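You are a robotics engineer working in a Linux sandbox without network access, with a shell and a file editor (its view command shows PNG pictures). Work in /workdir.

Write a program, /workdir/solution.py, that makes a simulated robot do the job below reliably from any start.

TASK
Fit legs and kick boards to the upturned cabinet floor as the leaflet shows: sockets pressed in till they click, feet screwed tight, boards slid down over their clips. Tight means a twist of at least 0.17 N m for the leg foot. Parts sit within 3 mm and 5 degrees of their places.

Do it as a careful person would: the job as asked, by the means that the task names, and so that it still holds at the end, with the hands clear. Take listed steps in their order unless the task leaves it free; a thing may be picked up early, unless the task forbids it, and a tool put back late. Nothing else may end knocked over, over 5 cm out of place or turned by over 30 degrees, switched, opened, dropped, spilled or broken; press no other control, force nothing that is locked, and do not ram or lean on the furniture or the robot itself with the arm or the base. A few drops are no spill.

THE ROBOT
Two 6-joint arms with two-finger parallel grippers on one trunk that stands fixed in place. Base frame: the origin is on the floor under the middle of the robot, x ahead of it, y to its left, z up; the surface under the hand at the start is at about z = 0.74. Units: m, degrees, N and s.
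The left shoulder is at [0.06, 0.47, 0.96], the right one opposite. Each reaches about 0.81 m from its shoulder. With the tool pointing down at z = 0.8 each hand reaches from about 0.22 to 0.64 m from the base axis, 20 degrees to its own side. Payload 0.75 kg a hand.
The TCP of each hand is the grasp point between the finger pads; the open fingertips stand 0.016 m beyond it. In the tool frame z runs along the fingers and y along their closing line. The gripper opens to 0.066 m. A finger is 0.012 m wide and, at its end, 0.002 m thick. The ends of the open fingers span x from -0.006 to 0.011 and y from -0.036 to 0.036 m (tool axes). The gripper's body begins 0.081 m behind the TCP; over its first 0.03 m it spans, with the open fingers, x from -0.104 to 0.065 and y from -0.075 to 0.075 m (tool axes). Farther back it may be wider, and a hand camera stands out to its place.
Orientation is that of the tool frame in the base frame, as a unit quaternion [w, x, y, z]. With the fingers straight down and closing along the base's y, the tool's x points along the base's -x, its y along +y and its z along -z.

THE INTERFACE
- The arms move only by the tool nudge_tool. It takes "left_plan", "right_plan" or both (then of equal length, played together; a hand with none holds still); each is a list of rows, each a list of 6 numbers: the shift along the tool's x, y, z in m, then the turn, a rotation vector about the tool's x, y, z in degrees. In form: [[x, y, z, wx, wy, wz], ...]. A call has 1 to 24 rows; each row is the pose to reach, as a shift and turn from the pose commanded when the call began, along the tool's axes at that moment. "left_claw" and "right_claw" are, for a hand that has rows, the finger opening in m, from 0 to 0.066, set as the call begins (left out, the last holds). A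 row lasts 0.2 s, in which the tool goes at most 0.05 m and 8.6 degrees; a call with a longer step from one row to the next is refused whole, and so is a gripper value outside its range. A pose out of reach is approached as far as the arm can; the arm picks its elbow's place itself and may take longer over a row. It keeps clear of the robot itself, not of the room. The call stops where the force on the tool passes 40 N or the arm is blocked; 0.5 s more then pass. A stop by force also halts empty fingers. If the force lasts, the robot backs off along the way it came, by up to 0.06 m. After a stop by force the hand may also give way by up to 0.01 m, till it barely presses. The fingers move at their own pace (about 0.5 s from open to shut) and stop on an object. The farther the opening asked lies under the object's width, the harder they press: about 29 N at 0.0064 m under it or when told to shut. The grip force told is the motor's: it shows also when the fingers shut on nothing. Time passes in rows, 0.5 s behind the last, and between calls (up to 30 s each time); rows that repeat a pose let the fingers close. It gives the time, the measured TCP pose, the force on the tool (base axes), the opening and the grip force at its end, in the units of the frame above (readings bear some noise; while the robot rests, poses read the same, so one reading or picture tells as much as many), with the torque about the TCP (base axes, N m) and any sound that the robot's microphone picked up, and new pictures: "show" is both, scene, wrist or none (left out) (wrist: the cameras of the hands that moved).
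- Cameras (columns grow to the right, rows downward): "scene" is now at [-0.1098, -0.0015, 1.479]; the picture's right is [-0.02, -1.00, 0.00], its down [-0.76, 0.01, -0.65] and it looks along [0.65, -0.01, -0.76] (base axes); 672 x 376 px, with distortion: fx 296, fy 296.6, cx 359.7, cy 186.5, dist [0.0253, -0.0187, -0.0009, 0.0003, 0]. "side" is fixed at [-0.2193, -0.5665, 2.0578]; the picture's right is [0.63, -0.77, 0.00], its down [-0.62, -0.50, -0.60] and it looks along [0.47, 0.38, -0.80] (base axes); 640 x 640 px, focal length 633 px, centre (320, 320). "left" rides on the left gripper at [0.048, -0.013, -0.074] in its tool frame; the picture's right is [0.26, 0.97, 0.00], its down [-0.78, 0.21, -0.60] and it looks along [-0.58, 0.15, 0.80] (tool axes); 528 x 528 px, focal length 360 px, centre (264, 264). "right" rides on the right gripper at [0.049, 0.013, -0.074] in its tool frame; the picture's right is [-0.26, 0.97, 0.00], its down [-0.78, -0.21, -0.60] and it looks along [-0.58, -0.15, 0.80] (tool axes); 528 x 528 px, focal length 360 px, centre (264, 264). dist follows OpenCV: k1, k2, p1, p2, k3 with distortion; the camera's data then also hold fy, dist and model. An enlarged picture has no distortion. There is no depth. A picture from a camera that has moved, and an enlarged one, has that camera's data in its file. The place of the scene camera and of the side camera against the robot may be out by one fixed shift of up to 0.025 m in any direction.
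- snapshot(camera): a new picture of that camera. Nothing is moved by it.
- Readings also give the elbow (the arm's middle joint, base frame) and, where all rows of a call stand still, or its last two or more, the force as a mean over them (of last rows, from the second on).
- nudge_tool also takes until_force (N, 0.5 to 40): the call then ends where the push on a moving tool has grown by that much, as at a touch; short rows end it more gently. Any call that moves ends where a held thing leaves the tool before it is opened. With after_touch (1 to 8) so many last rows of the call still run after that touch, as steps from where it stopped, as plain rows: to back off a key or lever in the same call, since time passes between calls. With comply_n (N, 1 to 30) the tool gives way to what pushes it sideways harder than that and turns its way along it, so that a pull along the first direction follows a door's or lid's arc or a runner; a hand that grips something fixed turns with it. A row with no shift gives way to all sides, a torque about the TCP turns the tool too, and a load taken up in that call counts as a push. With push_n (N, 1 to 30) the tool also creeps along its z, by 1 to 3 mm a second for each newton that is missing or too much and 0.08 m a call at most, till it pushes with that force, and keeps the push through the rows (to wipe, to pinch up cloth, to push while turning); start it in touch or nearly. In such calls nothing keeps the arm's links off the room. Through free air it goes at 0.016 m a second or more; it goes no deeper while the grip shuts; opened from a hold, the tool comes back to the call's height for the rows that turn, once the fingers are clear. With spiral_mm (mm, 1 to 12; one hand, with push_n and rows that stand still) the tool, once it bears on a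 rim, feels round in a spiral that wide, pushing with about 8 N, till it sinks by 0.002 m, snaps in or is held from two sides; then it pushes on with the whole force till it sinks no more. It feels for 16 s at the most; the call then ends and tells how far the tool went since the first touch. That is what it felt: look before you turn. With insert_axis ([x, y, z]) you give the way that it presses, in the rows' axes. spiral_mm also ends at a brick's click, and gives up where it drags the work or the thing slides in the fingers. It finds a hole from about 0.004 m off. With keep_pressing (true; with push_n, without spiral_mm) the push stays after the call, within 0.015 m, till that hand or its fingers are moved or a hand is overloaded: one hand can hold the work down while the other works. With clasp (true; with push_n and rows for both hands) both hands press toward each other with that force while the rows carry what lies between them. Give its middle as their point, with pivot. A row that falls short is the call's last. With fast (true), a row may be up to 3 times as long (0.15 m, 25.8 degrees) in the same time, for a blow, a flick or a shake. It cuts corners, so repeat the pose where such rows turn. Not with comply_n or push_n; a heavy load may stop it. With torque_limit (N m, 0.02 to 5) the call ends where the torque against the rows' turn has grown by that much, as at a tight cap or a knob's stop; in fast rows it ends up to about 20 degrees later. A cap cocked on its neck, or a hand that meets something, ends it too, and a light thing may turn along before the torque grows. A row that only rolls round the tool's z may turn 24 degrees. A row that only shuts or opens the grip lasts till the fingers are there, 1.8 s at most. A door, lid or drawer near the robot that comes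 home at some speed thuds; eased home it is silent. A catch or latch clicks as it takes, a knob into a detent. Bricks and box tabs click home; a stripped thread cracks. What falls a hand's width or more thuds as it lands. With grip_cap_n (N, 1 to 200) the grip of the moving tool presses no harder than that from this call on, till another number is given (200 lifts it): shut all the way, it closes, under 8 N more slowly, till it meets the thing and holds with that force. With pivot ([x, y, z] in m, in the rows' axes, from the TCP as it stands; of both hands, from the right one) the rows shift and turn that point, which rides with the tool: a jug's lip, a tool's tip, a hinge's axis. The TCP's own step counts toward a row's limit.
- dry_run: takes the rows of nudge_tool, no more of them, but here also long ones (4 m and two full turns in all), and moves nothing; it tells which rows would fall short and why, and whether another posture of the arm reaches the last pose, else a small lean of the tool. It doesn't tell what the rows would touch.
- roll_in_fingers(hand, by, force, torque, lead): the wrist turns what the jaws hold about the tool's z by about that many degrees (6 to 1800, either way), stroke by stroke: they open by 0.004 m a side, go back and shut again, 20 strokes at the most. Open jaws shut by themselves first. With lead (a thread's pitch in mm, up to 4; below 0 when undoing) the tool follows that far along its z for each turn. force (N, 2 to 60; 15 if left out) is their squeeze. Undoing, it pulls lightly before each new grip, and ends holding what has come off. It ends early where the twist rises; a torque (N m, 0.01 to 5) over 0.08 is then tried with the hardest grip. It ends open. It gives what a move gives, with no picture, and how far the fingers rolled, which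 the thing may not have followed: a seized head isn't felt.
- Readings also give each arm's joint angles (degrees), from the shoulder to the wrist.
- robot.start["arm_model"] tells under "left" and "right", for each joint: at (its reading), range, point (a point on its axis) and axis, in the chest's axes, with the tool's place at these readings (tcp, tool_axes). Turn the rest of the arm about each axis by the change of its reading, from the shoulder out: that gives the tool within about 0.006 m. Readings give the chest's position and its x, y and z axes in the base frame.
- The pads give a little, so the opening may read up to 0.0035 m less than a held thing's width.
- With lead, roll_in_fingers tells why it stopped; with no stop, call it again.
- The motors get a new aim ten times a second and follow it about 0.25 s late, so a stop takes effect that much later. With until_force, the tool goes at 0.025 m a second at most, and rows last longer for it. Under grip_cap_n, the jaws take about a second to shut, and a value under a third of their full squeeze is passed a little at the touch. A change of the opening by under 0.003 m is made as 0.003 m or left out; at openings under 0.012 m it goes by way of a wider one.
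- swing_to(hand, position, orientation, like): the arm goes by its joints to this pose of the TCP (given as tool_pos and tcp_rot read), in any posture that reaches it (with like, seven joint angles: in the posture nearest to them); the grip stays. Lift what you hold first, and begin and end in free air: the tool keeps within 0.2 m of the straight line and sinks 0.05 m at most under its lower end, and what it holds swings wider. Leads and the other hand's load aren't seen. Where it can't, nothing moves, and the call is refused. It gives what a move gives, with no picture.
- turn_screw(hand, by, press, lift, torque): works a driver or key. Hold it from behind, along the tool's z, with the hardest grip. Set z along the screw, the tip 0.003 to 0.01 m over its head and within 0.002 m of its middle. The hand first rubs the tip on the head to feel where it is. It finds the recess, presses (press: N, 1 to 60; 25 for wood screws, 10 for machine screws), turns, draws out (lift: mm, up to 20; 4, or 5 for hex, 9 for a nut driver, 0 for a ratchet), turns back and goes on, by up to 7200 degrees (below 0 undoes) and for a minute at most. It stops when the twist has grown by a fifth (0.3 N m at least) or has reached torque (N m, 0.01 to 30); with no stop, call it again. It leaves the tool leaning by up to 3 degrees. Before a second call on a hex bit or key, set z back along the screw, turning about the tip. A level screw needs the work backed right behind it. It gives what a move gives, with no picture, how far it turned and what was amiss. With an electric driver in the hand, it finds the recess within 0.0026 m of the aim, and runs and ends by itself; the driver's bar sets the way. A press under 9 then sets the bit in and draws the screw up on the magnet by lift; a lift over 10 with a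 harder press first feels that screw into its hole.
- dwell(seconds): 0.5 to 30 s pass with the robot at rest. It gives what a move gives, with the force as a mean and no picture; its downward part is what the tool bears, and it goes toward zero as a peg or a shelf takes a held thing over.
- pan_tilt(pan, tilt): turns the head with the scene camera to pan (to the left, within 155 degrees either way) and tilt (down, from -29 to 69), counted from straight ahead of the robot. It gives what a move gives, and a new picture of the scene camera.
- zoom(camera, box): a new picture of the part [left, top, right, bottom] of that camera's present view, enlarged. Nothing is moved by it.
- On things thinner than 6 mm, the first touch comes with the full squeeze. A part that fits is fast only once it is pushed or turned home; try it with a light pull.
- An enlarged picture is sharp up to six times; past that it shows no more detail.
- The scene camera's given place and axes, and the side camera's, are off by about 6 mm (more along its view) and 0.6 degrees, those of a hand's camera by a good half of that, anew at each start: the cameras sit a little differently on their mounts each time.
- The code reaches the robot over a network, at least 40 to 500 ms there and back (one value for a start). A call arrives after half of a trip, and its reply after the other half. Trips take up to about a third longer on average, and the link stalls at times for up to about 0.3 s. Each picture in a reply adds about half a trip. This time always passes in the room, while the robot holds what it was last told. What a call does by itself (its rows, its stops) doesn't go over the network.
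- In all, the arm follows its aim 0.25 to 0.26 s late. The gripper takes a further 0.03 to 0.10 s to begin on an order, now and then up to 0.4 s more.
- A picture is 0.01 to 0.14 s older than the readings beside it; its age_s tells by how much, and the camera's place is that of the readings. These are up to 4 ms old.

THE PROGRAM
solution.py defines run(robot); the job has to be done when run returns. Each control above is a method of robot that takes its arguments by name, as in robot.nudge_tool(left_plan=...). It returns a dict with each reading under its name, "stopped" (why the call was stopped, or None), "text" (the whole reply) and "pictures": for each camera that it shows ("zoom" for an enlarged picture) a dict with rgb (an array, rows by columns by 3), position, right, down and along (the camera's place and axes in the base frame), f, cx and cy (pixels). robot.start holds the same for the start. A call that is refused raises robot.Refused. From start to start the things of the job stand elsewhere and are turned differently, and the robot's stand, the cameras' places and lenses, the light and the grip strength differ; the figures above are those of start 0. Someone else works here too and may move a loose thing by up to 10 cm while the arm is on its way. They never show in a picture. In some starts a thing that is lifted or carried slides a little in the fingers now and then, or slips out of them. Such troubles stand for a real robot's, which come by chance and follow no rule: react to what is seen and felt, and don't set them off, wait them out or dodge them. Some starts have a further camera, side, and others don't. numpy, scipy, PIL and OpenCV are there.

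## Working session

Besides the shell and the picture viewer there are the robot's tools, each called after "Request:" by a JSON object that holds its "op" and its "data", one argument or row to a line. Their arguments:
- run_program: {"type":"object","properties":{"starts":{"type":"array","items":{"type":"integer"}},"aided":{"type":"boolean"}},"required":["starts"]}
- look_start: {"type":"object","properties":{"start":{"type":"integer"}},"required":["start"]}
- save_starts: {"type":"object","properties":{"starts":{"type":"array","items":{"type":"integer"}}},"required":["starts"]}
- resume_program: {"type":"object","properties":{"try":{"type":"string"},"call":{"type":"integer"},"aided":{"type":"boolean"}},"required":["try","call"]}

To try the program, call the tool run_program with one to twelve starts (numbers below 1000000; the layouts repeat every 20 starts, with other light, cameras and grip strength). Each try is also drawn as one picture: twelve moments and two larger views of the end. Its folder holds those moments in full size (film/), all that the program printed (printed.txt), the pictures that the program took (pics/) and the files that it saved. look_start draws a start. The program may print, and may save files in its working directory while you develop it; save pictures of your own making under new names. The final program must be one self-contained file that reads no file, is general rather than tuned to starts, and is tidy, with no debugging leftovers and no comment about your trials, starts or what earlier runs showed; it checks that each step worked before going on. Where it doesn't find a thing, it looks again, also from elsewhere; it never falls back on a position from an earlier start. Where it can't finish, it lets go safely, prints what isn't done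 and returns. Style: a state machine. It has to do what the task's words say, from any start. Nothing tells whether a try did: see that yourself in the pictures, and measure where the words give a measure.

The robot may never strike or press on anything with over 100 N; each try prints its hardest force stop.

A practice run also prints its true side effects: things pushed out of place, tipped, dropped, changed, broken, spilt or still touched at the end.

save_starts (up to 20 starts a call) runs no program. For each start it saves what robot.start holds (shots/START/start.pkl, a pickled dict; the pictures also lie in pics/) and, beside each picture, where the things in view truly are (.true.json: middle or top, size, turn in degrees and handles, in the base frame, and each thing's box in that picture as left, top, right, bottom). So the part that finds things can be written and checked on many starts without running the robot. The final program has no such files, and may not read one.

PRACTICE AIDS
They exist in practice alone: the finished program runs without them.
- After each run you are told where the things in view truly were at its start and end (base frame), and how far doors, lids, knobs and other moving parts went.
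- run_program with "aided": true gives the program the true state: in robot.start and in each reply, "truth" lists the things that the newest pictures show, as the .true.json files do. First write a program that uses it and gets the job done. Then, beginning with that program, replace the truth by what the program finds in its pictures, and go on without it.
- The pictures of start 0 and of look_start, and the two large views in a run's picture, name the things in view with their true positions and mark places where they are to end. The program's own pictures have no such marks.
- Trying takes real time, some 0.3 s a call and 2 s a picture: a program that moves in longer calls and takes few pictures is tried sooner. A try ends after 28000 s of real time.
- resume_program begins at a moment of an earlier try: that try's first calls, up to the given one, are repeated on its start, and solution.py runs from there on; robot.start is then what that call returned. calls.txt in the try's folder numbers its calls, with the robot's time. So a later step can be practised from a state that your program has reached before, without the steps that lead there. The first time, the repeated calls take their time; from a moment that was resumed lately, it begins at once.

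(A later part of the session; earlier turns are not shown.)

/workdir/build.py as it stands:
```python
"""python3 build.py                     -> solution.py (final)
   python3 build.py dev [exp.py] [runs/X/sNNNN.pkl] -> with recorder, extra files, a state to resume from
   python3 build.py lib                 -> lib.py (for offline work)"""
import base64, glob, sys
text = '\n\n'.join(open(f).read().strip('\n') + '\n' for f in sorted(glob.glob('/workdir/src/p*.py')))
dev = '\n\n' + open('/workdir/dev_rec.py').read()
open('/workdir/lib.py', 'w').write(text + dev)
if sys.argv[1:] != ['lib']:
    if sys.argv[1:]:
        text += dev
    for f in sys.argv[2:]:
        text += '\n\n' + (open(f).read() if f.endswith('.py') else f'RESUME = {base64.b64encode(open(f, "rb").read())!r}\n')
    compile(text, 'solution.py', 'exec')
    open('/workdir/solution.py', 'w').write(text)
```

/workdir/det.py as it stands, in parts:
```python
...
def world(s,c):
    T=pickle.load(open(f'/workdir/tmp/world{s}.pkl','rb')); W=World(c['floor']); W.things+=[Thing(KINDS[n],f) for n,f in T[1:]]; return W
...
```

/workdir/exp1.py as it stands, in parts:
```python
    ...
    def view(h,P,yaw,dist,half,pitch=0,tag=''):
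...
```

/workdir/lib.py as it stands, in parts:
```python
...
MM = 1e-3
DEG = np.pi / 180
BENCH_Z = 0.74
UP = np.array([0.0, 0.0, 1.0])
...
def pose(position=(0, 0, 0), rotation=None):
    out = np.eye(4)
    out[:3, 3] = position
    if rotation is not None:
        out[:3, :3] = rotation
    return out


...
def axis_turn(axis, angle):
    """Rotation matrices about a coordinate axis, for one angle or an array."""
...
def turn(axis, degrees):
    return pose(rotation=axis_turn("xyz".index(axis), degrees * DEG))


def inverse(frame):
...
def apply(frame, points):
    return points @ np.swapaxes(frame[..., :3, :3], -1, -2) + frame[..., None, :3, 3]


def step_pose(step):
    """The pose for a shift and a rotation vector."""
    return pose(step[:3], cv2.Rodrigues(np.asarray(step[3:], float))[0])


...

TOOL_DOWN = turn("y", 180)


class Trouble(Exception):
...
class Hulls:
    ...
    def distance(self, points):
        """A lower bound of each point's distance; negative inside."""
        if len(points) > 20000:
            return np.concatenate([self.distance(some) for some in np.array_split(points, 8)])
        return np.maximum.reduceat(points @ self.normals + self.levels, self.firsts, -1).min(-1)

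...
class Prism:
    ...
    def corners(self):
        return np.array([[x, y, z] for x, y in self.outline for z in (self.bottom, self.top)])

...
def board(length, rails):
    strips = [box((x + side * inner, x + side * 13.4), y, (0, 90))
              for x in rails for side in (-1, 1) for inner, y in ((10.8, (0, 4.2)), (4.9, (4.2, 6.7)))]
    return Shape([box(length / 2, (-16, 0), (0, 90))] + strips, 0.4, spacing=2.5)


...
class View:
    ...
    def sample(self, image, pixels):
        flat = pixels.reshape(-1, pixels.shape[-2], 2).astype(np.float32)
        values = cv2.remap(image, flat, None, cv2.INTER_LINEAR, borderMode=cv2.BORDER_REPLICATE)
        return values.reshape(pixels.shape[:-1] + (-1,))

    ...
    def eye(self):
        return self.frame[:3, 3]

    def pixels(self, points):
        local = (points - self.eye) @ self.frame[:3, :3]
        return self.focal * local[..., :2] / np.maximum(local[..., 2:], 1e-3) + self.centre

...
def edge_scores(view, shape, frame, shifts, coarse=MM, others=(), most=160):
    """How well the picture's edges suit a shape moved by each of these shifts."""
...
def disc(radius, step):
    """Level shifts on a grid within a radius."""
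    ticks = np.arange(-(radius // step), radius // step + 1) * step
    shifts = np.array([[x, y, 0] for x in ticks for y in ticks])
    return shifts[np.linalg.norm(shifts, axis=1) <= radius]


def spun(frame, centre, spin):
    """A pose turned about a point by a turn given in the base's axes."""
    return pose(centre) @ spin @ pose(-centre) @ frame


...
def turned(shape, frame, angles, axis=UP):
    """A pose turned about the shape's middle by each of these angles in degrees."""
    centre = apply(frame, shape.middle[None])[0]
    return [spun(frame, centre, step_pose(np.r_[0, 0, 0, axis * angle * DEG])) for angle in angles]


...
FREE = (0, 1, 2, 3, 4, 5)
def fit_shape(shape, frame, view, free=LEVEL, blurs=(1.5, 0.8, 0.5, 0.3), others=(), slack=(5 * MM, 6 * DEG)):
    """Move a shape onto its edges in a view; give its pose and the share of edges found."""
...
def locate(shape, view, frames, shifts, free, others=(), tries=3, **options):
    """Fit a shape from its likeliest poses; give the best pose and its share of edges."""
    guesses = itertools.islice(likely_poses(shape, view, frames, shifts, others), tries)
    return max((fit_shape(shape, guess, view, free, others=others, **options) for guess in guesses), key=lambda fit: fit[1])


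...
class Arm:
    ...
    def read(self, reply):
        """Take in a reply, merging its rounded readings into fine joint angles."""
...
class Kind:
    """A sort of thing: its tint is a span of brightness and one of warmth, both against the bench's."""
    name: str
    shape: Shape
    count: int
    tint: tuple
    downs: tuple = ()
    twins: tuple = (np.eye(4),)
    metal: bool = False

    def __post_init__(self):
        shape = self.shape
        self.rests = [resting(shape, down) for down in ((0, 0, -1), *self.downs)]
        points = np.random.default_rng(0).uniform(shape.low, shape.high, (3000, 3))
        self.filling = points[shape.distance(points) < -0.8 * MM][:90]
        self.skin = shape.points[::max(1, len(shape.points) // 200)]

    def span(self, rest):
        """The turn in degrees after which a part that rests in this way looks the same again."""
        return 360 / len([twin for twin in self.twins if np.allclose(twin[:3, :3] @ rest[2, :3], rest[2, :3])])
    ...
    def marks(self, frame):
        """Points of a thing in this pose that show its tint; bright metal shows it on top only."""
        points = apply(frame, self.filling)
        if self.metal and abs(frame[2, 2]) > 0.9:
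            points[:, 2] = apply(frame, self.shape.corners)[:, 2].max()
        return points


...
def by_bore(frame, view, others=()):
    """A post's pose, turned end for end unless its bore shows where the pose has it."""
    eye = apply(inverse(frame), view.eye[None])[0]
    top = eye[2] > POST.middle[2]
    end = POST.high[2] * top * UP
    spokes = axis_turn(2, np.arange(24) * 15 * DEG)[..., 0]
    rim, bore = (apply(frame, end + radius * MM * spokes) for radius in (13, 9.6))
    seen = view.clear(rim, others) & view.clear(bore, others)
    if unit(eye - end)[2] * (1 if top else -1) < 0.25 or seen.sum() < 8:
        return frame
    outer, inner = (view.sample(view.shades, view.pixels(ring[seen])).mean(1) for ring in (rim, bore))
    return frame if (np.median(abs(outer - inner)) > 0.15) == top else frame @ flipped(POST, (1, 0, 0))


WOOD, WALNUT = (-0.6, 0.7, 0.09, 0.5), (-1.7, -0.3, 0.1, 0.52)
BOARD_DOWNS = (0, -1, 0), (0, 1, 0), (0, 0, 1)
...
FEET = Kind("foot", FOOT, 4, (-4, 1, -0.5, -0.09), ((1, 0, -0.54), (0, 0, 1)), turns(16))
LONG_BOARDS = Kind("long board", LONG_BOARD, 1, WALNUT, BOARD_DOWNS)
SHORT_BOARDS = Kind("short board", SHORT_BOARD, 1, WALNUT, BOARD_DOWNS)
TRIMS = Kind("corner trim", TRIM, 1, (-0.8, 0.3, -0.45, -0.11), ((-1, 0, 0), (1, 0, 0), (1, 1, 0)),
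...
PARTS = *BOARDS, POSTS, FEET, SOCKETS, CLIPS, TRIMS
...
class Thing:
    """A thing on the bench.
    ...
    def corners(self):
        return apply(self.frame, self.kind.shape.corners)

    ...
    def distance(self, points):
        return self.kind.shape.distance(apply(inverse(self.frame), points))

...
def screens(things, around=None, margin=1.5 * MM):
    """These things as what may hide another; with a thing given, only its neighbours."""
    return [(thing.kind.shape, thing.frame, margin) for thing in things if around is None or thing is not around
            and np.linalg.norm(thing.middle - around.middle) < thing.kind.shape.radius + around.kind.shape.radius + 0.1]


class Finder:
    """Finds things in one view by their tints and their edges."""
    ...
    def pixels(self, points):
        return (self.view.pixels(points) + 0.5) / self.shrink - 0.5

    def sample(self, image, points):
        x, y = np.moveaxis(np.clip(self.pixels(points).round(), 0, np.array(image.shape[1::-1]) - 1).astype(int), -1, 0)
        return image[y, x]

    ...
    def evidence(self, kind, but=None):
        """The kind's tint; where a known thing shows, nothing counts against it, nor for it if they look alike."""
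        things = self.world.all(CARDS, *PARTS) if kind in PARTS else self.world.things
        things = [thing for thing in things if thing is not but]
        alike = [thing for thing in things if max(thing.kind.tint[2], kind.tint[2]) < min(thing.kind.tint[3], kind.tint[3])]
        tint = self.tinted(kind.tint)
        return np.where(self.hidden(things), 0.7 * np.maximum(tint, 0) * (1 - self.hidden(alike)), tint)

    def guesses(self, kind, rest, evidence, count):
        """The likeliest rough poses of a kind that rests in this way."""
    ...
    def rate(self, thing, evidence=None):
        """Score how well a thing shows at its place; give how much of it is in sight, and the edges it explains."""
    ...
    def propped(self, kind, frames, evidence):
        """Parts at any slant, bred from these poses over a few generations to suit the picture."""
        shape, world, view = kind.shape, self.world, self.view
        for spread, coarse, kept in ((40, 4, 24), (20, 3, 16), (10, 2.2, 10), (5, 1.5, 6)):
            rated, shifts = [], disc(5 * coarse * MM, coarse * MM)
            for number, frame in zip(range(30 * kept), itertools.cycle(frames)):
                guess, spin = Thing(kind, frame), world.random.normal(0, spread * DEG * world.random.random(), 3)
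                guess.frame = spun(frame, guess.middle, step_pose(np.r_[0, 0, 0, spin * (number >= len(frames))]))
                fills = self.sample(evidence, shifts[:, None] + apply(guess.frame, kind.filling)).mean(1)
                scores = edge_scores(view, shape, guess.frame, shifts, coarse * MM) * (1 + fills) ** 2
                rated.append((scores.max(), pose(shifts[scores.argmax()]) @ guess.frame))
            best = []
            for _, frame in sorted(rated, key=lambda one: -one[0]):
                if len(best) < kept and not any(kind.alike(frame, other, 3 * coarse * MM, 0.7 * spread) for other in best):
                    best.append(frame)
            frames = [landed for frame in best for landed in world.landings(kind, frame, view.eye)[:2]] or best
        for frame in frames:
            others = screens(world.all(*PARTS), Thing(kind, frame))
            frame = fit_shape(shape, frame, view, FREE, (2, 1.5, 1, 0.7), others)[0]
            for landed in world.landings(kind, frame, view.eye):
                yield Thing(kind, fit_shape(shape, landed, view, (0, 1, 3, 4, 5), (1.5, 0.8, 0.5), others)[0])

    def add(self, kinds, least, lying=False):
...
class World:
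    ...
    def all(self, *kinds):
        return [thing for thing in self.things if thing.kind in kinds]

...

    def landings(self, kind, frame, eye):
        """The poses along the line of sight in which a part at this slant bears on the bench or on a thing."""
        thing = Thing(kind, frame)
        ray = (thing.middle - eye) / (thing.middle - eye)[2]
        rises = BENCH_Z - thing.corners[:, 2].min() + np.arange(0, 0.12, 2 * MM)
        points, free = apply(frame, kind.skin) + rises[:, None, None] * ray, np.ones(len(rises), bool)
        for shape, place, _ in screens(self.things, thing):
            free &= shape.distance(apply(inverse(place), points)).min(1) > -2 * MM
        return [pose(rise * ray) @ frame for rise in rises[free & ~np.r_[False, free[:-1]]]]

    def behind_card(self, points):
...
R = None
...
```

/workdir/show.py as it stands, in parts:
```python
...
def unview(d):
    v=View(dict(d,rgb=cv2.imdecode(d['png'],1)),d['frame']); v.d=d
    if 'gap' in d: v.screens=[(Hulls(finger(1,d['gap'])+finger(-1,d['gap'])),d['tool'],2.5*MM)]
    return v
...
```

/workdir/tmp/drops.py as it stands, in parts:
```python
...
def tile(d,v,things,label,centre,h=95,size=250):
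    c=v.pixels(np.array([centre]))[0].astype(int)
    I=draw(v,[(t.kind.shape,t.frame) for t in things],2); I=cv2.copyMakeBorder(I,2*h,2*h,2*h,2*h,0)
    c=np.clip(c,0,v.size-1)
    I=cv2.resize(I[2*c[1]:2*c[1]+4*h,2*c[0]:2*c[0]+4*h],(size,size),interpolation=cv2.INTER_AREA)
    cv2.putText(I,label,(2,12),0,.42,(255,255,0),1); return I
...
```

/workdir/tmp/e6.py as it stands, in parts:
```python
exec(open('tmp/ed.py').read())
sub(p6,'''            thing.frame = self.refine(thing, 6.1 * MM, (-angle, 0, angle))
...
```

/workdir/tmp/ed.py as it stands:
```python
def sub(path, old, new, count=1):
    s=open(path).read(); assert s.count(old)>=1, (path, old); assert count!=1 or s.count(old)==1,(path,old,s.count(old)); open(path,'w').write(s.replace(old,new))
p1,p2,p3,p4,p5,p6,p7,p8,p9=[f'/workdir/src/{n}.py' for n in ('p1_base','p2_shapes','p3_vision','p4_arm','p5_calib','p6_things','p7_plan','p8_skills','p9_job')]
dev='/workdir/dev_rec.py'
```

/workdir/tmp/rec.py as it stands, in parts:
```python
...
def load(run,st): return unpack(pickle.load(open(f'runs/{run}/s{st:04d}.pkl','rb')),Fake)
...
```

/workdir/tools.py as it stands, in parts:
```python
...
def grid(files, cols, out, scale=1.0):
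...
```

```bash
cd /workdir && cat > tmp/rec2.py <<'E'
from rec import *
run='032_start58'; kind=SHORT_BOARDS
j=load(run,1232); W=j.world; v=unview(pickle.load(open(f'runs/{run}/ov1232.pkl','rb')))
W.things=[t for t in W.things if t.seat or t.kind is not kind]; W.failures=[(None,np.eye(4))]
f=Finder(v,W); ev=f.evidence(kind).astype(np.float32); ims=[]; seeds=[]
for rest in kind.rests:
    G=[g for g,_ in f.guesses(kind,rest,ev,5)]
    if not G: continue
    seeds+=[tile(None,v,[Thing(kind,g)],f'seed',np.array([.5,-.33,.78]),150,300) for g in G]
    t0=time.time(); P=[(f.rate(t,ev)[1],t) for t in f.propped(kind,G,ev)]
    print(rest[2,:3],len(G),round(time.time()-t0,1))
    for s,t in sorted(P,key=lambda p:-p[0])[:2]: ims.append(tile(None,v,[t],f'{s:.0f} {t.score:.2f}',np.array([.5,-.33,.78]),150,300))
grid(seeds+ims,5,'tmp/s.jpg',1)
E
python3 tmp/rec2.py; sed -n 1,171p src/p2_shapes.py | grep -n -A14 "def board\|class Shape"
```

```text
[0. 0. 1.] 5 4.8
[0. 1. 0.] 5 4.5
[ 0. -1.  0.] 5 4.4
[-0.  0. -1.] 5 4.2
81:class Shape(Hulls):
82-    """A rigid thing made of prisms, with the edges by which it is seen; a ring below its top is a bore's bottom."""
83-
84-    def __init__(self, prisms, fillet=0.0, rings=(), spacing=2.0):
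85-        super().__init__([prism.corners() for prism in prisms])
86-        self.spacing = spacing
87-        rows = np.concatenate([prism.edges(spacing * MM) for prism in prisms])
88-        point, one, other = rows[:, :3], rows[:, 3:6], rows[:, 6:9]
89-        beside, across, beyond = (self.distance(point + 0.05 * MM * unit(way)) < 0
90-                                  for way in (one - other, other - one, one + other))
91-        smooth = rows[:, 9] > 0
92-        convex = ~beyond & (smooth | ~beside & ~across)
93-        concave = beyond & (beside != across) & ~smooth
94-        rows[concave & beside, 3:6] *= -1
95-        rows[concave & across, 6:9] *= -1
--
151:def board(length, rails):
152-    strips = [box((x + side * inner, x + side * 13.4), y, (0, 90))
153-              for x in rails for side in (-1, 1) for inner, y in ((10.8, (0, 4.2)), (4.9, (4.2, 6.7)))]
154-    return Shape([box(length / 2, (-16, 0), (0, 90))] + strips, 0.4, spacing=2.5)
155-
156-
157-SOCKET = Shape([box(26.7, 26.7, (11, 16))] + tube(15.15, 20.3, (16, 39.9))
158-               + [rod(3.5, (0, 11), 16 * x, 16 * y, 8) for x, y, _ in CORNERS], 0.8)
159-POST = Shape([box(14.7, 14.7, (0, 79.9))], 0.75, [(11.4, 0, 0, 79.9), (11.4, 0, 0, 50.1)])
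160-CLIP = Shape(tube(15.4, 18.7, (0, 13.9)) + [box((18.7, 32.1), 4, (3, 11)), box((32.1, 34.6), 9.9, (0, 13.9))], 0.7, spacing=1.5)
161-FOOT = Shape([rod(10, (0, 26)), rod(23.9, (26, 38))], 0.5, [(18.0, 0, 0, 38)])
162-LONG_BOARD = board(270, (-70, 100))
163-SHORT_BOARD = board(215, (-72.5, 57.5))
164-TRIM = Shape([box((-10.6, 7.2), (-10.6, 7.2), (0, 90))]
165-             + [box(*spans[::way], (0, 90)) for way in (1, -1)
```

View /workdir/tmp/s.jpg

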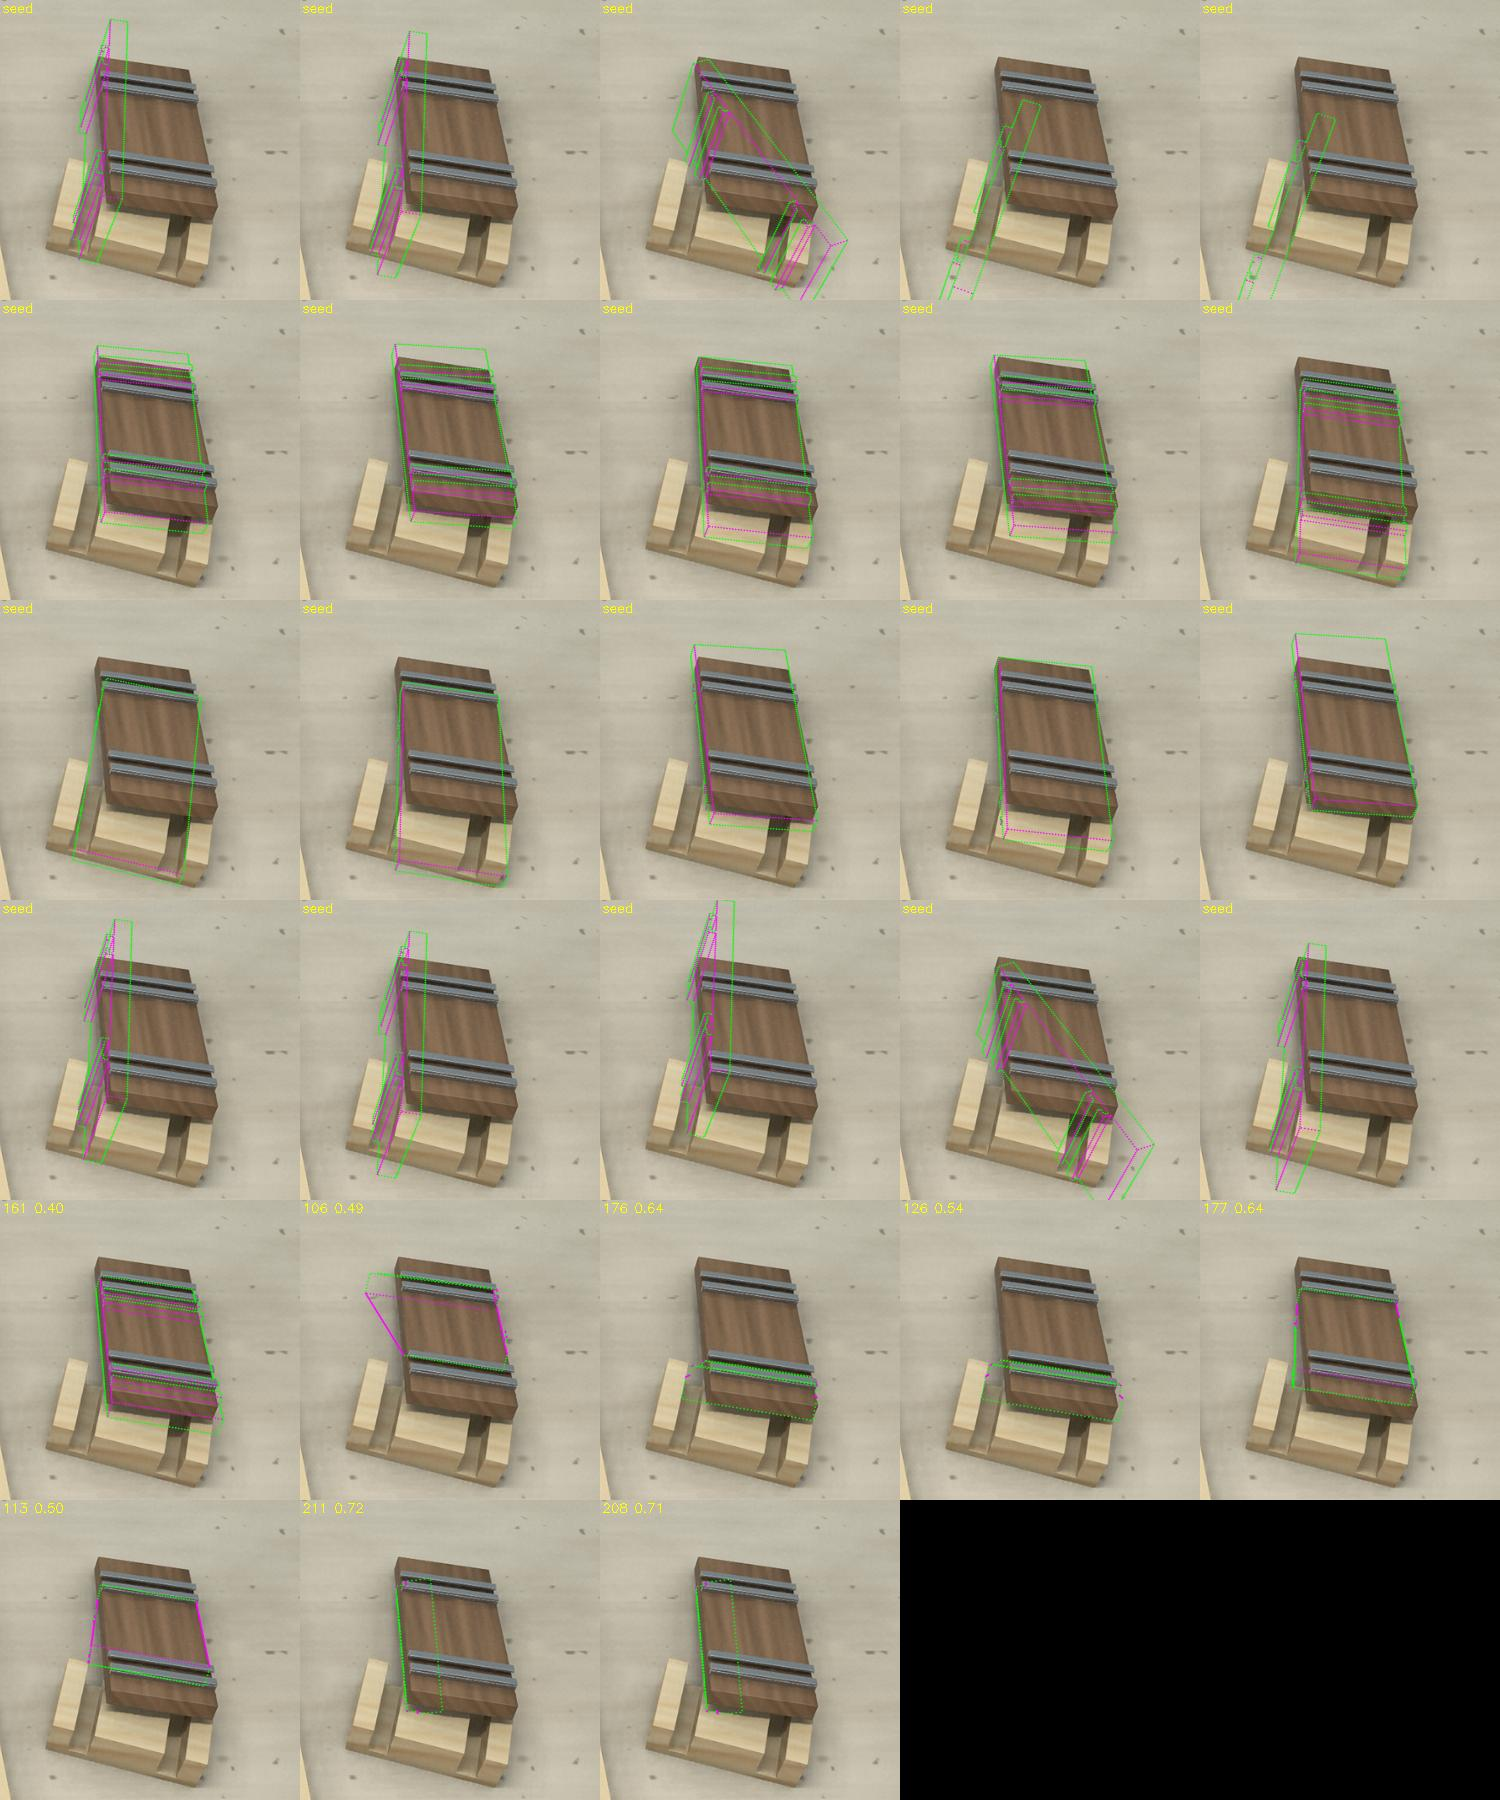

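```bash
cd /workdir && cp -r src tmp/src_ctx13 && cat > tmp/e7.py <<'E'
exec(open('tmp/ed.py').read())
sub(p6,"""                scores = edge_scores(view, shape, guess.frame, shifts, coarse * MM) * (1 + fills) ** 2
                rated.append((scores.max(), pose(shifts[scores.argmax()]) @ guess.frame))
""","""                scores = edge_scores(view, shape, guess.frame, shifts, coarse * MM) * (1 + fills) ** 2
                area = cv2.contourArea(cv2.convexHull(view.pixels(guess.corners).astype(np.float32)))
                rated.append((scores.max() * area ** 0.5, pose(shifts[scores.argmax()]) @ guess.frame))
""")
sub(p6,"""            for landed in world.landings(kind, frame, view.eye):
                yield Thing(kind, fit_shape(shape, landed, view, (0, 1, 3, 4, 5), (1.5, 0.8, 0.5), others)[0])
""","""            things = [Thing(kind, fit_shape(shape, landed, view, (0, 1, 3, 4, 5), (1.5, 0.8, 0.5), others)[0])
                      for landed in world.landings(kind, frame, view.eye)]
            yield from filter(world.steady, things)
""")
sub(p6,"""    def landings(self, kind, frame, eye):
        \"\"\"The poses along the line of sight in which a part at this slant bears on the bench or on a thing.\"\"\"
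        thing = Thing(kind, frame)
        ray = (thing.middle - eye) / (thing.middle - eye)[2]
        rises = BENCH_Z - thing.corners[:, 2].min() + np.arange(0, 0.12, 2 * MM)
        points, free = apply(frame, kind.skin) + rises[:, None, None] * ray, np.ones(len(rises), bool)
        for shape, place, _ in screens(self.things, thing):
            free &= shape.distance(apply(inverse(place), points)).min(1) > -2 * MM
        return [pose(rise * ray) @ frame for rise in rises[free & ~np.r_[False, free[:-1]]]]
""","""    def gaps(self, thing, points):
        \"\"\"How far a thing's points are from the bench and from its neighbours.\"\"\"
        return np.minimum.reduce([points[..., 2] - BENCH_Z] + [shape.distance(apply(inverse(frame), points))
                                                               for shape, frame, _ in screens(self.things, thing)])

    def landings(self, kind, frame, eye):
        \"\"\"The poses along the line of sight in which a part at this slant bears on the bench or on a thing.\"\"\"
        thing = Thing(kind, frame)
        ray = (thing.middle - eye) / (thing.middle - eye)[2]
        rises = BENCH_Z - thing.corners[:, 2].min() + np.arange(0, 0.12, 2 * MM)
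        free = self.gaps(thing, apply(frame, kind.skin) + rises[:, None, None] * ray).min(1) > -2 * MM
        return [pose(rise * ray) @ frame for rise in rises[free & ~np.r_[False, free[:-1]]]]

    def steady(self, thing):
        \"\"\"Whether a thing's middle lies between the points at which it bears.\"\"\"
        points = apply(thing.frame, thing.kind.shape.points)
        bearing = points[self.gaps(thing, points) < 7 * MM] - thing.middle
        return (bearing @ SPOKES.T).max(0, initial=-1).min() > -5 * MM
""")
sub(p6,"""    spokes = axis_turn(2, np.arange(24) * 15 * DEG)[..., 0]
    rim, bore = (apply(frame, end + radius * MM * spokes)""","""    rim, bore = (apply(frame, end + radius * MM * SPOKES)""")
sub(p1,"""TOOL_DOWN = turn("y", 180)
""","""TOOL_DOWN = turn("y", 180)
SPOKES = axis_turn(2, np.arange(24) * 15 * DEG)[..., 0]
""")
E
python3 tmp/e7.py && python3 build.py lib && python3 tmp/rec.py 032_start58 1232 1232 'short board'; cp tmp/s.jpg tmp/o.jpg; time python3 tmp/dtest.py
```

```text
find 25.641851663589478
short board [ 501.92 -333.91  771.85] 0.5477057289826934 [-0.23 -0.97  0.03]
trouble no short board was found that a hand can fit
choose 9.61667275428772
0-083 short 0.78 e4 12s; 0-120 corne 0.48 e15 6s; 0-149 foot 0.74 e101 5s; 0-187 foot 0.71 e663 5s; 0-204 post 0.65 e369 5s; 0-221 clip 0.49 e12 1s; 2-083 foot 0.63 e2 5s; 2-136 long  0.77 e5 19s; 2-153 short 0.73 e1 38s; 2-210 post 0.73 e6 5s; 2-227 socke 0.41 e11 12s; 3-140 corne 0.45 e7 15s; 3-161 post 0.71 e17 7s; 3-195 foot 0.56 e11 6s; 5-099 socke 0.74 e3 6s; 5-155 long  0.85 e7 21s; 5-193 foot 0.71 e4 5s; 5-213 corne 0.53 e14 9s; 7-118 short  24s; 7-135 foot 0.62 e2 5s; 7-152 socke 0.66 e2 6s; 7-187 post  3s; 9-084 corne 0.34 e549 9s; 9-101 foot 0.54 e6 6s; 9-138 foot 0.52 e166 3s; 9-189 long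  0.72 e3 13s; 11-087 short 0.57 e50 18s; 12-084 short 0.71 e6 16s; 12-119 long   61s; 12-156 post 0.74 e4 12s; 12-217 corne 0.49 e76 7s; 16-118 long  0.81 e3 14s; 18-082 long  0.68 e10 20s; 18-137 socke 0.69 e7 5s; 18-193 clip 0.67 e8 4s
real	3m27.802s
user	6m46.350s
sys	0m1.773s
```

View /workdir/tmp/s.jpg

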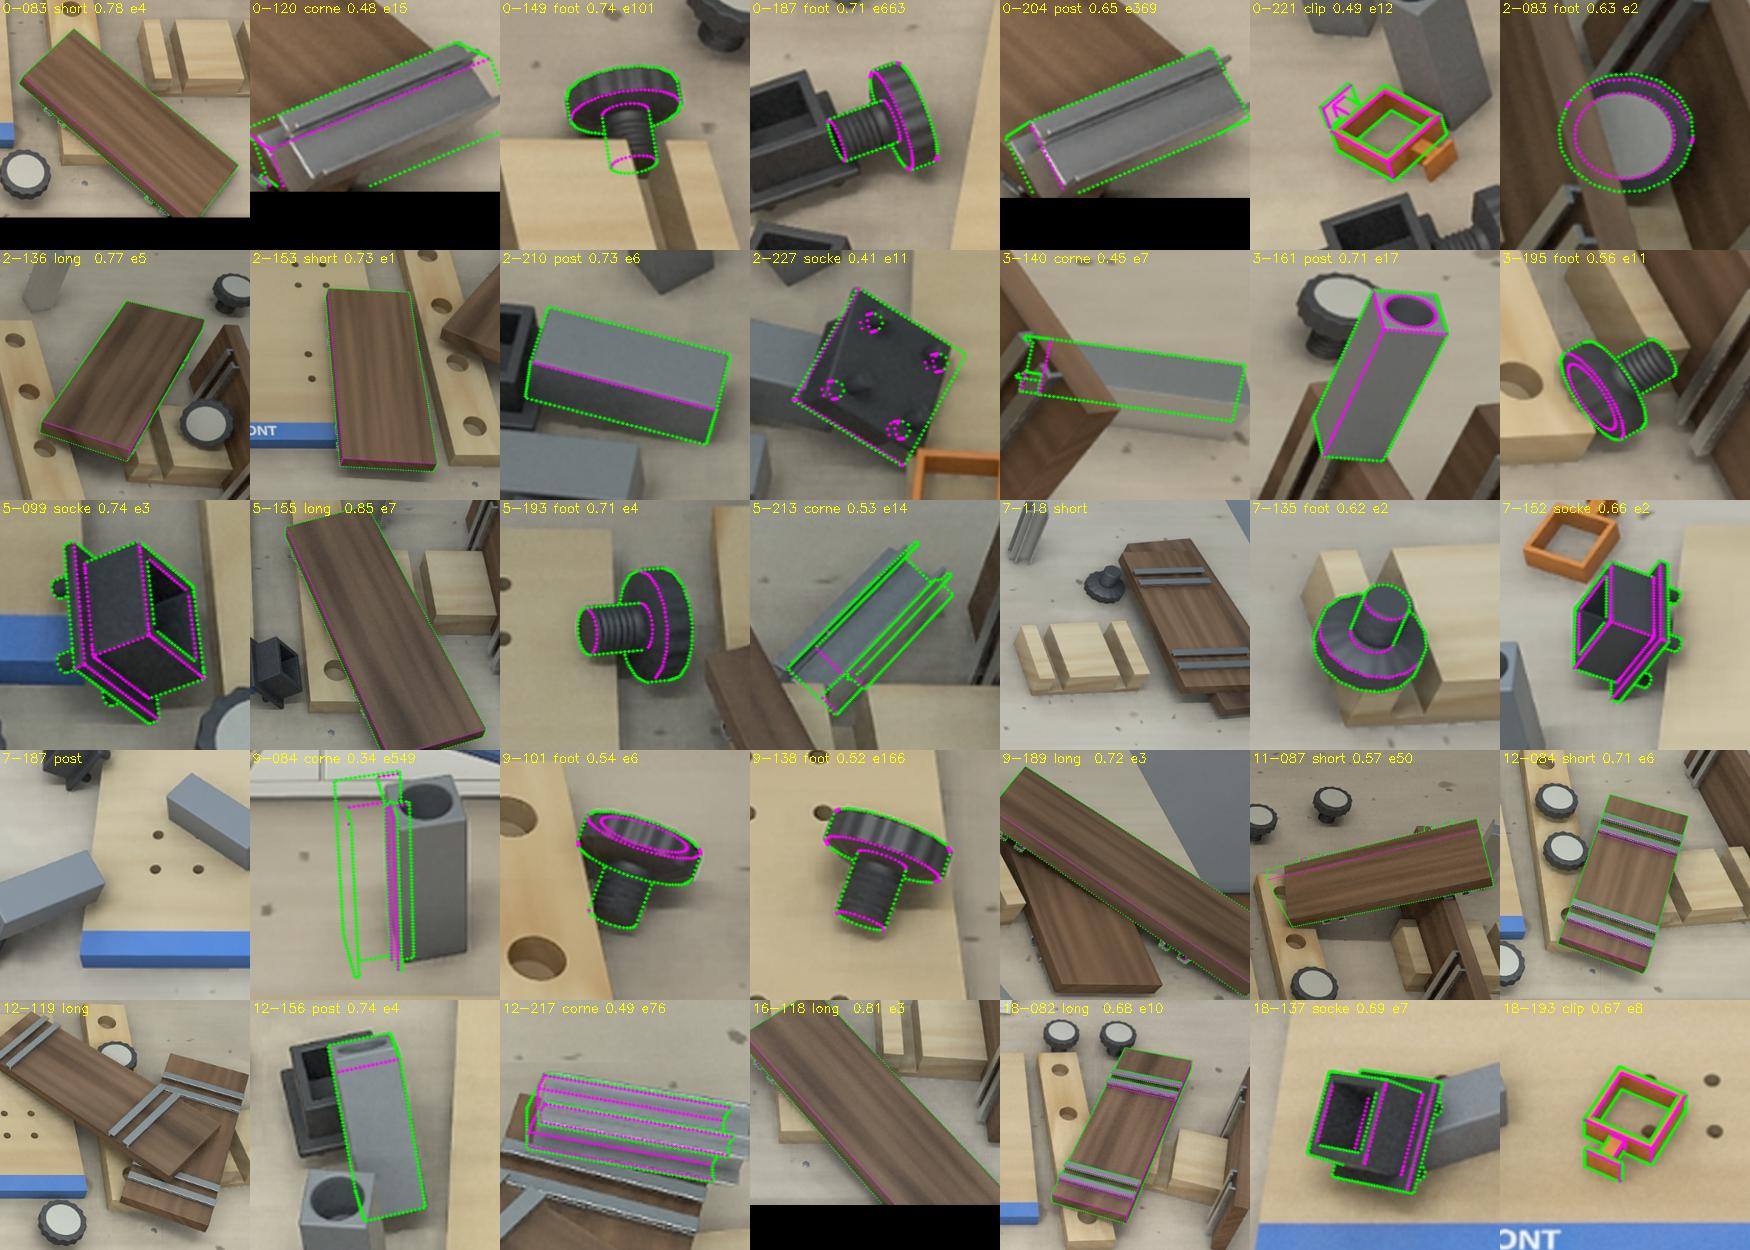

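```bash
cd /workdir && cat > tmp/e8.py <<'E'
exec(open('tmp/ed.py').read())
sub(p6,"""        for frame in frames:
            others = screens(world.all(*PARTS), Thing(kind, frame))
            frame = fit_shape(shape, frame, view, FREE, (2, 1.5, 1, 0.7), others)[0]
""","""        centre = kind.filling.mean(0)
        for frame, flip in itertools.product(best, (np.eye(4), *(turn(axis, 180) for axis in "xyz"))):
            others = screens(world.all(*PARTS), Thing(kind, frame))
            frame = frame @ spun(np.eye(4), centre, flip)
            frame = locate(shape, view, [frame], disc(12 * MM, 1.5 * MM), FREE, others, 2, blurs=(2, 1.5, 1, 0.7))[0]
""")
E
python3 tmp/e8.py && python3 build.py lib && python3 tmp/rec.py 032_start58 1232 1232 'short board'; cp tmp/s.jpg tmp/o.jpg
```

```text
find 11.831939458847046
short board [ 516.09 -335.08  774.59] 0.5160391619098427 [-0.29 -0.96  0.01]
trouble no short board was found that a hand can fit
choose 12.701135396957397
```

View /workdir/tmp/o.jpg

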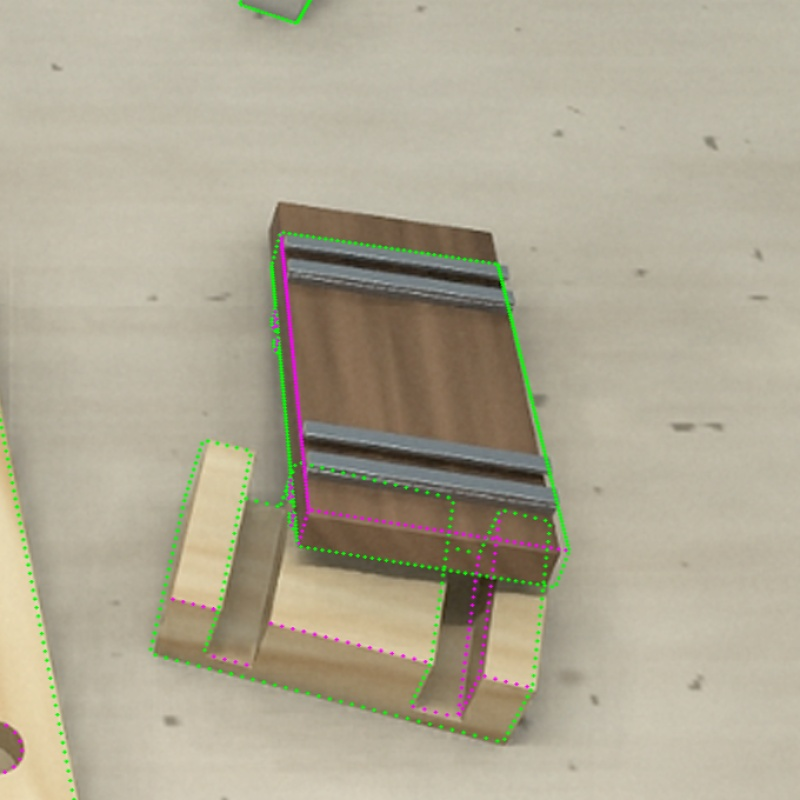

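```bash
cd /workdir && cat > tmp/rec3.py <<'E'
from rec import *
run='032_start58'; kind=SHORT_BOARDS
j=load(run,1232); W=j.world; v=unview(pickle.load(open(f'runs/{run}/ov1232.pkl','rb')))
W.things=[t for t in W.things if t.seat or t.kind is not kind]; W.failures=[(None,np.eye(4))]
f=Finder(v,W); ev=f.evidence(kind).astype(np.float32); ims=[]; R=[]
g=[g for g,_ in f.guesses(kind,kind.rests[1],ev,5)][2]
for flip in (0,180):
  for tilt in range(-20,21,2):
    t=Thing(kind,g); c=t.middle
    fr=spun(g,c,turn('z',flip)); ax=np.cross(UP,g[:3,0])
    fr=spun(fr,c,step_pose(np.r_[0,0,0,ax*tilt*DEG])); fr=W.landings(kind,fr,v.eye)[0] if False else fr
    th=Thing(kind,fr); ray=(c-v.eye)/(c-v.eye)[2]; fr=pose(ray*(BENCH_Z-th.corners[:,2].min()))@fr
    fr,sh=locate(kind.shape,v,turned(kind.shape,fr,(-4,-2,0,2,4)),disc(.025,1.5*MM),FREE,(),3,blurs=(2,1.5,1,.7))
    th=Thing(kind,fr); e=f.rate(th,ev)[1]
    R.append((e,th,sh,flip,tilt))
for e,th,sh,flip,tilt in sorted(R,key=lambda r:-r[0])[:8]:
    votes=f.sample(ev,kind.marks(th.frame))
    print(round(e),round(th.score,2),round(sh,2),flip,tilt,th.middle*1e3,th.frame[2,:3],W.steady(th),'votes',votes.mean().round(2),[edge_scores(v,kind.shape,th.frame,np.zeros((1,3)),c*MM).round(2) for c in (4,3,2.2,1.5)], th.corners[:,2].min())
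    ims.append(tile(None,v,[th],f'{e:.0f} {th.score:.2f}',np.array([.5,-.33,.78]),110,440))
grid(ims,4,'tmp/s.jpg',1)
E
python3 tmp/rec3.py
```

```text
300 0.48 0.72 180 -10 [ 535.31 -340.44  770.86] [-0.21  0.98 -0.03] True votes 0.33 [array([0.63]), array([0.66]), array([0.68]), array([0.68])] 0.7360892227674961
299 0.48 0.71 180 -12 [ 535.26 -340.42  770.92] [-0.21  0.98 -0.03] True votes 0.33 [array([0.63]), array([0.66]), array([0.68]), array([0.68])] 0.7361387164630544
291 0.48 0.56 180 -16 [ 524.56 -339.75  769.43] [-0.25  0.97 -0.01] True votes 0.51 [array([0.59]), array([0.6]), array([0.58]), array([0.58])] 0.7307597885866955
269 0.47 0.54 0 -20 [ 517.52 -338.64  770.38] [ 0.31  0.95 -0.  ] True votes 0.55 [array([0.62]), array([0.65]), array([0.63]), array([0.63])] 0.7261869482799339
268 0.46 0.61 0 -16 [ 520.99 -339.69  768.54] [0.28 0.96 0.01] True votes 0.43 [array([0.64]), array([0.66]), array([0.65]), array([0.65])] 0.7267541854175884
267 0.46 0.61 0 -18 [ 521.02 -339.69  768.52] [0.28 0.96 0.01] True votes 0.43 [array([0.64]), array([0.66]), array([0.65]), array([0.65])] 0.7267438439461911
266 0.46 0.62 0 -12 [ 521.44 -338.    773.55] [0.2  0.98 0.03] True votes 0.41 [array([0.6]), array([0.6]), array([0.59]), array([0.59])] 0.7390932065151791
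265 0.46 0.61 0 -10 [ 521.51 -338.04  773.47] [0.2  0.98 0.03] True votes 0.41 [array([0.6]), array([0.6]), array([0.59]), array([0.59])] 0.7390227127691426
```

View /workdir/tmp/s.jpg

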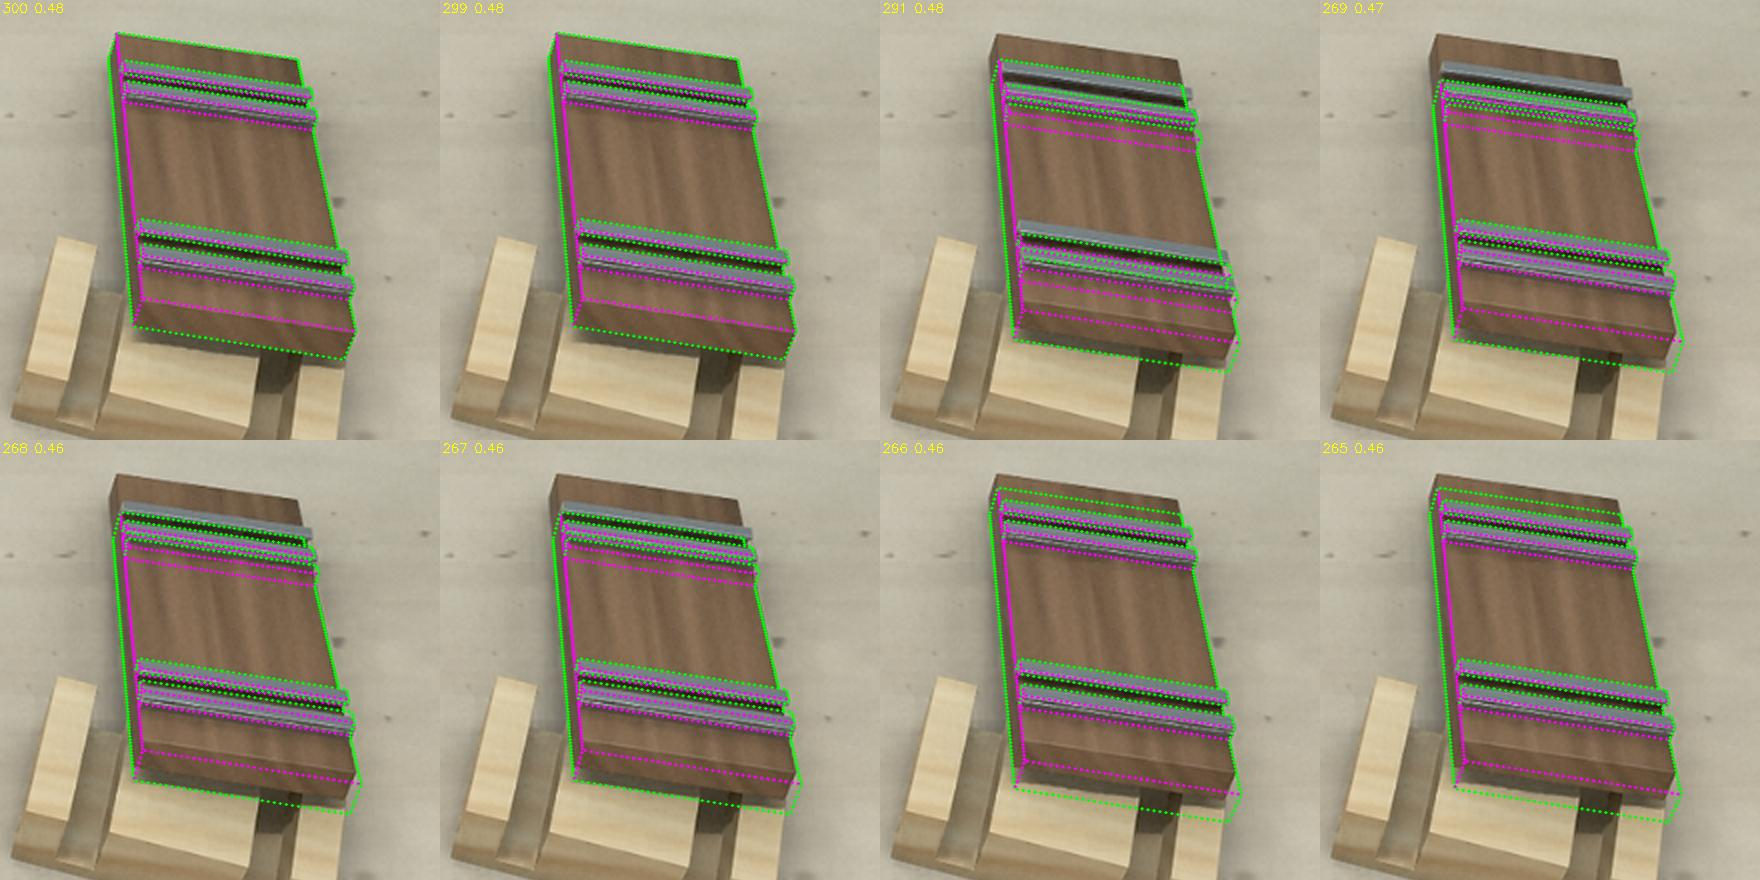

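```bash
cd /workdir && cat > tmp/e9.py <<'E'
exec(open('tmp/ed.py').read())
sub(p2,"""LONG_BOARD = board(270, (-70, 100))
SHORT_BOARD = board(215, (-72.5, 57.5))
""","""LONG_RAILS, SHORT_RAILS = (-70, 100), (-72.5, 57.5)
LONG_BOARD = board(270, LONG_RAILS)
SHORT_BOARD = board(215, SHORT_RAILS)
""")
sub(p6,"""    metal: bool = False

""","""    metal: bool = False
    rails: tuple = ()

""")
sub(p6,"""        self.skin = shape""","""        self.plain = self.filling[(abs(self.filling[:, :1] / MM - self.rails) > 19).all(1)]
        self.skin = shape""")
sub(p6,"points = apply(frame, self.filling)\n        if self.metal","points = apply(frame, self.plain)\n        if self.metal")
sub(p6,"LONG_BOARD, 1, WALNUT, BOARD_DOWNS)","LONG_BOARD, 1, WALNUT, BOARD_DOWNS, rails=LONG_RAILS)")
sub(p6,"SHORT_BOARD, 1, WALNUT, BOARD_DOWNS)","SHORT_BOARD, 1, WALNUT, BOARD_DOWNS, rails=SHORT_RAILS)")
sub(p6,"apply(guess.frame, kind.filling)).mean(1)","apply(guess.frame, kind.plain)).mean(1)")
E
python3 tmp/e9.py && python3 build.py lib && python3 tmp/rec.py 032_start58 1232 1232 'short board'; cp tmp/s.jpg tmp/o.jpg; cat par.sh; sed -n 1,60p det.py
```

```text
find 10.957942247390747
short board [ 520.64 -337.59  774.47] 0.5859980469576258 [0.2  0.98 0.04]
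fetch short board right 3.639173025053631 34.74023474881782 0.0268 0.0408
choose 13.429885864257812
#!/bin/bash
# par.sh script.py args... : runs the script on two halves of the args
export OMP_NUM_THREADS=1 OPENBLAS_NUM_THREADS=1
s=$1; shift; a=(); b=(); i=0
for x in "$@"; do if (( i % 2 )); then b+=($x); else a+=($x); fi; i=$((i+1)); done
python3 $s "${a[@]}" > tmp/o1 2>&1 & python3 $s "${b[@]}" > tmp/o2 2>&1; wait; cat tmp/o1 tmp/o2
from dv import *
import sys,time
def mosaic(V,c):
    lens=dict(rgb=np.zeros((800,2300,3),np.uint8),f=1000.,cx=1150.,cy=430.); m=View(lens,c['whole'])
    K=lambda v:np.array([[v.focal,0,v.centre[0]],[0,v.focal,v.centre[1]],[0,0,1]])
    for v in V:
        if v.tag=='tile': cv2.warpPerspective(v.rgb,K(m)@m.frame[:3,:3].T@v.frame[:3,:3]@np.linalg.inv(K(v)),(2300,800),m.rgb,cv2.INTER_LINEAR,cv2.BORDER_TRANSPARENT)
    return m
def survey(s):
    V,c=L(s); m=mosaic(V,c); W=World(c['floor']); F=Finder(m,W); F.complete()
    return W,m,F
KINDS={k.name:k for k in PARTS+(STRIPS,RACKS,PANELS,CARDS)}
def world(s,c):
    T=pickle.load(open(f'/workdir/tmp/world{s}.pkl','rb')); W=World(c['floor']); W.things+=[Thing(KINDS[n],f) for n,f in T[1:]]; return W
if __name__=='__main__':
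  for s in map(int,sys.argv[1:]):
    t0=time.time(); W,m,F=survey(s); T=truth(s); out=[]
    for th in W.things[2:]:
        same=[true_pose(t)[1] for t in T if KIND[t['name']][0] is th.kind.shape]; e=''
        if same and th.kind is not FEET:
            d,a=min(((np.linalg.norm(apply(f,th.kind.shape.middle[None])[0]-th.middle)/MM,min(gap(f@w,th.frame)[1] for w in th.kind.twins)/DEG) for f in same))
            if d>11 or a>4: e=f'!!{d:.0f}mm{a:.0f}d'
        if e or th.score<.58 or th.frame[2,2]<.99: out.append(f'{th.kind.name[:2]}{th.score*100:.0f}{e}'+('' if th.frame[2,2]>.99 else 'L'))
    print(s,f'{time.time()-t0:.0f}s',' '.join(out),'MISSING',[k.name for k in PARTS+(STRIPS,RACKS) if W.missing(k)],flush=True)
    cv2.imwrite(f'tmp/det{s}.jpg',draw(m,[(t.kind.shape,t.frame) for t in W.things])[...,::-1])
    pickle.dump([(t.kind.name,t.frame) for t in W.things],open(f'tmp/world{s}.pkl','wb'))
```

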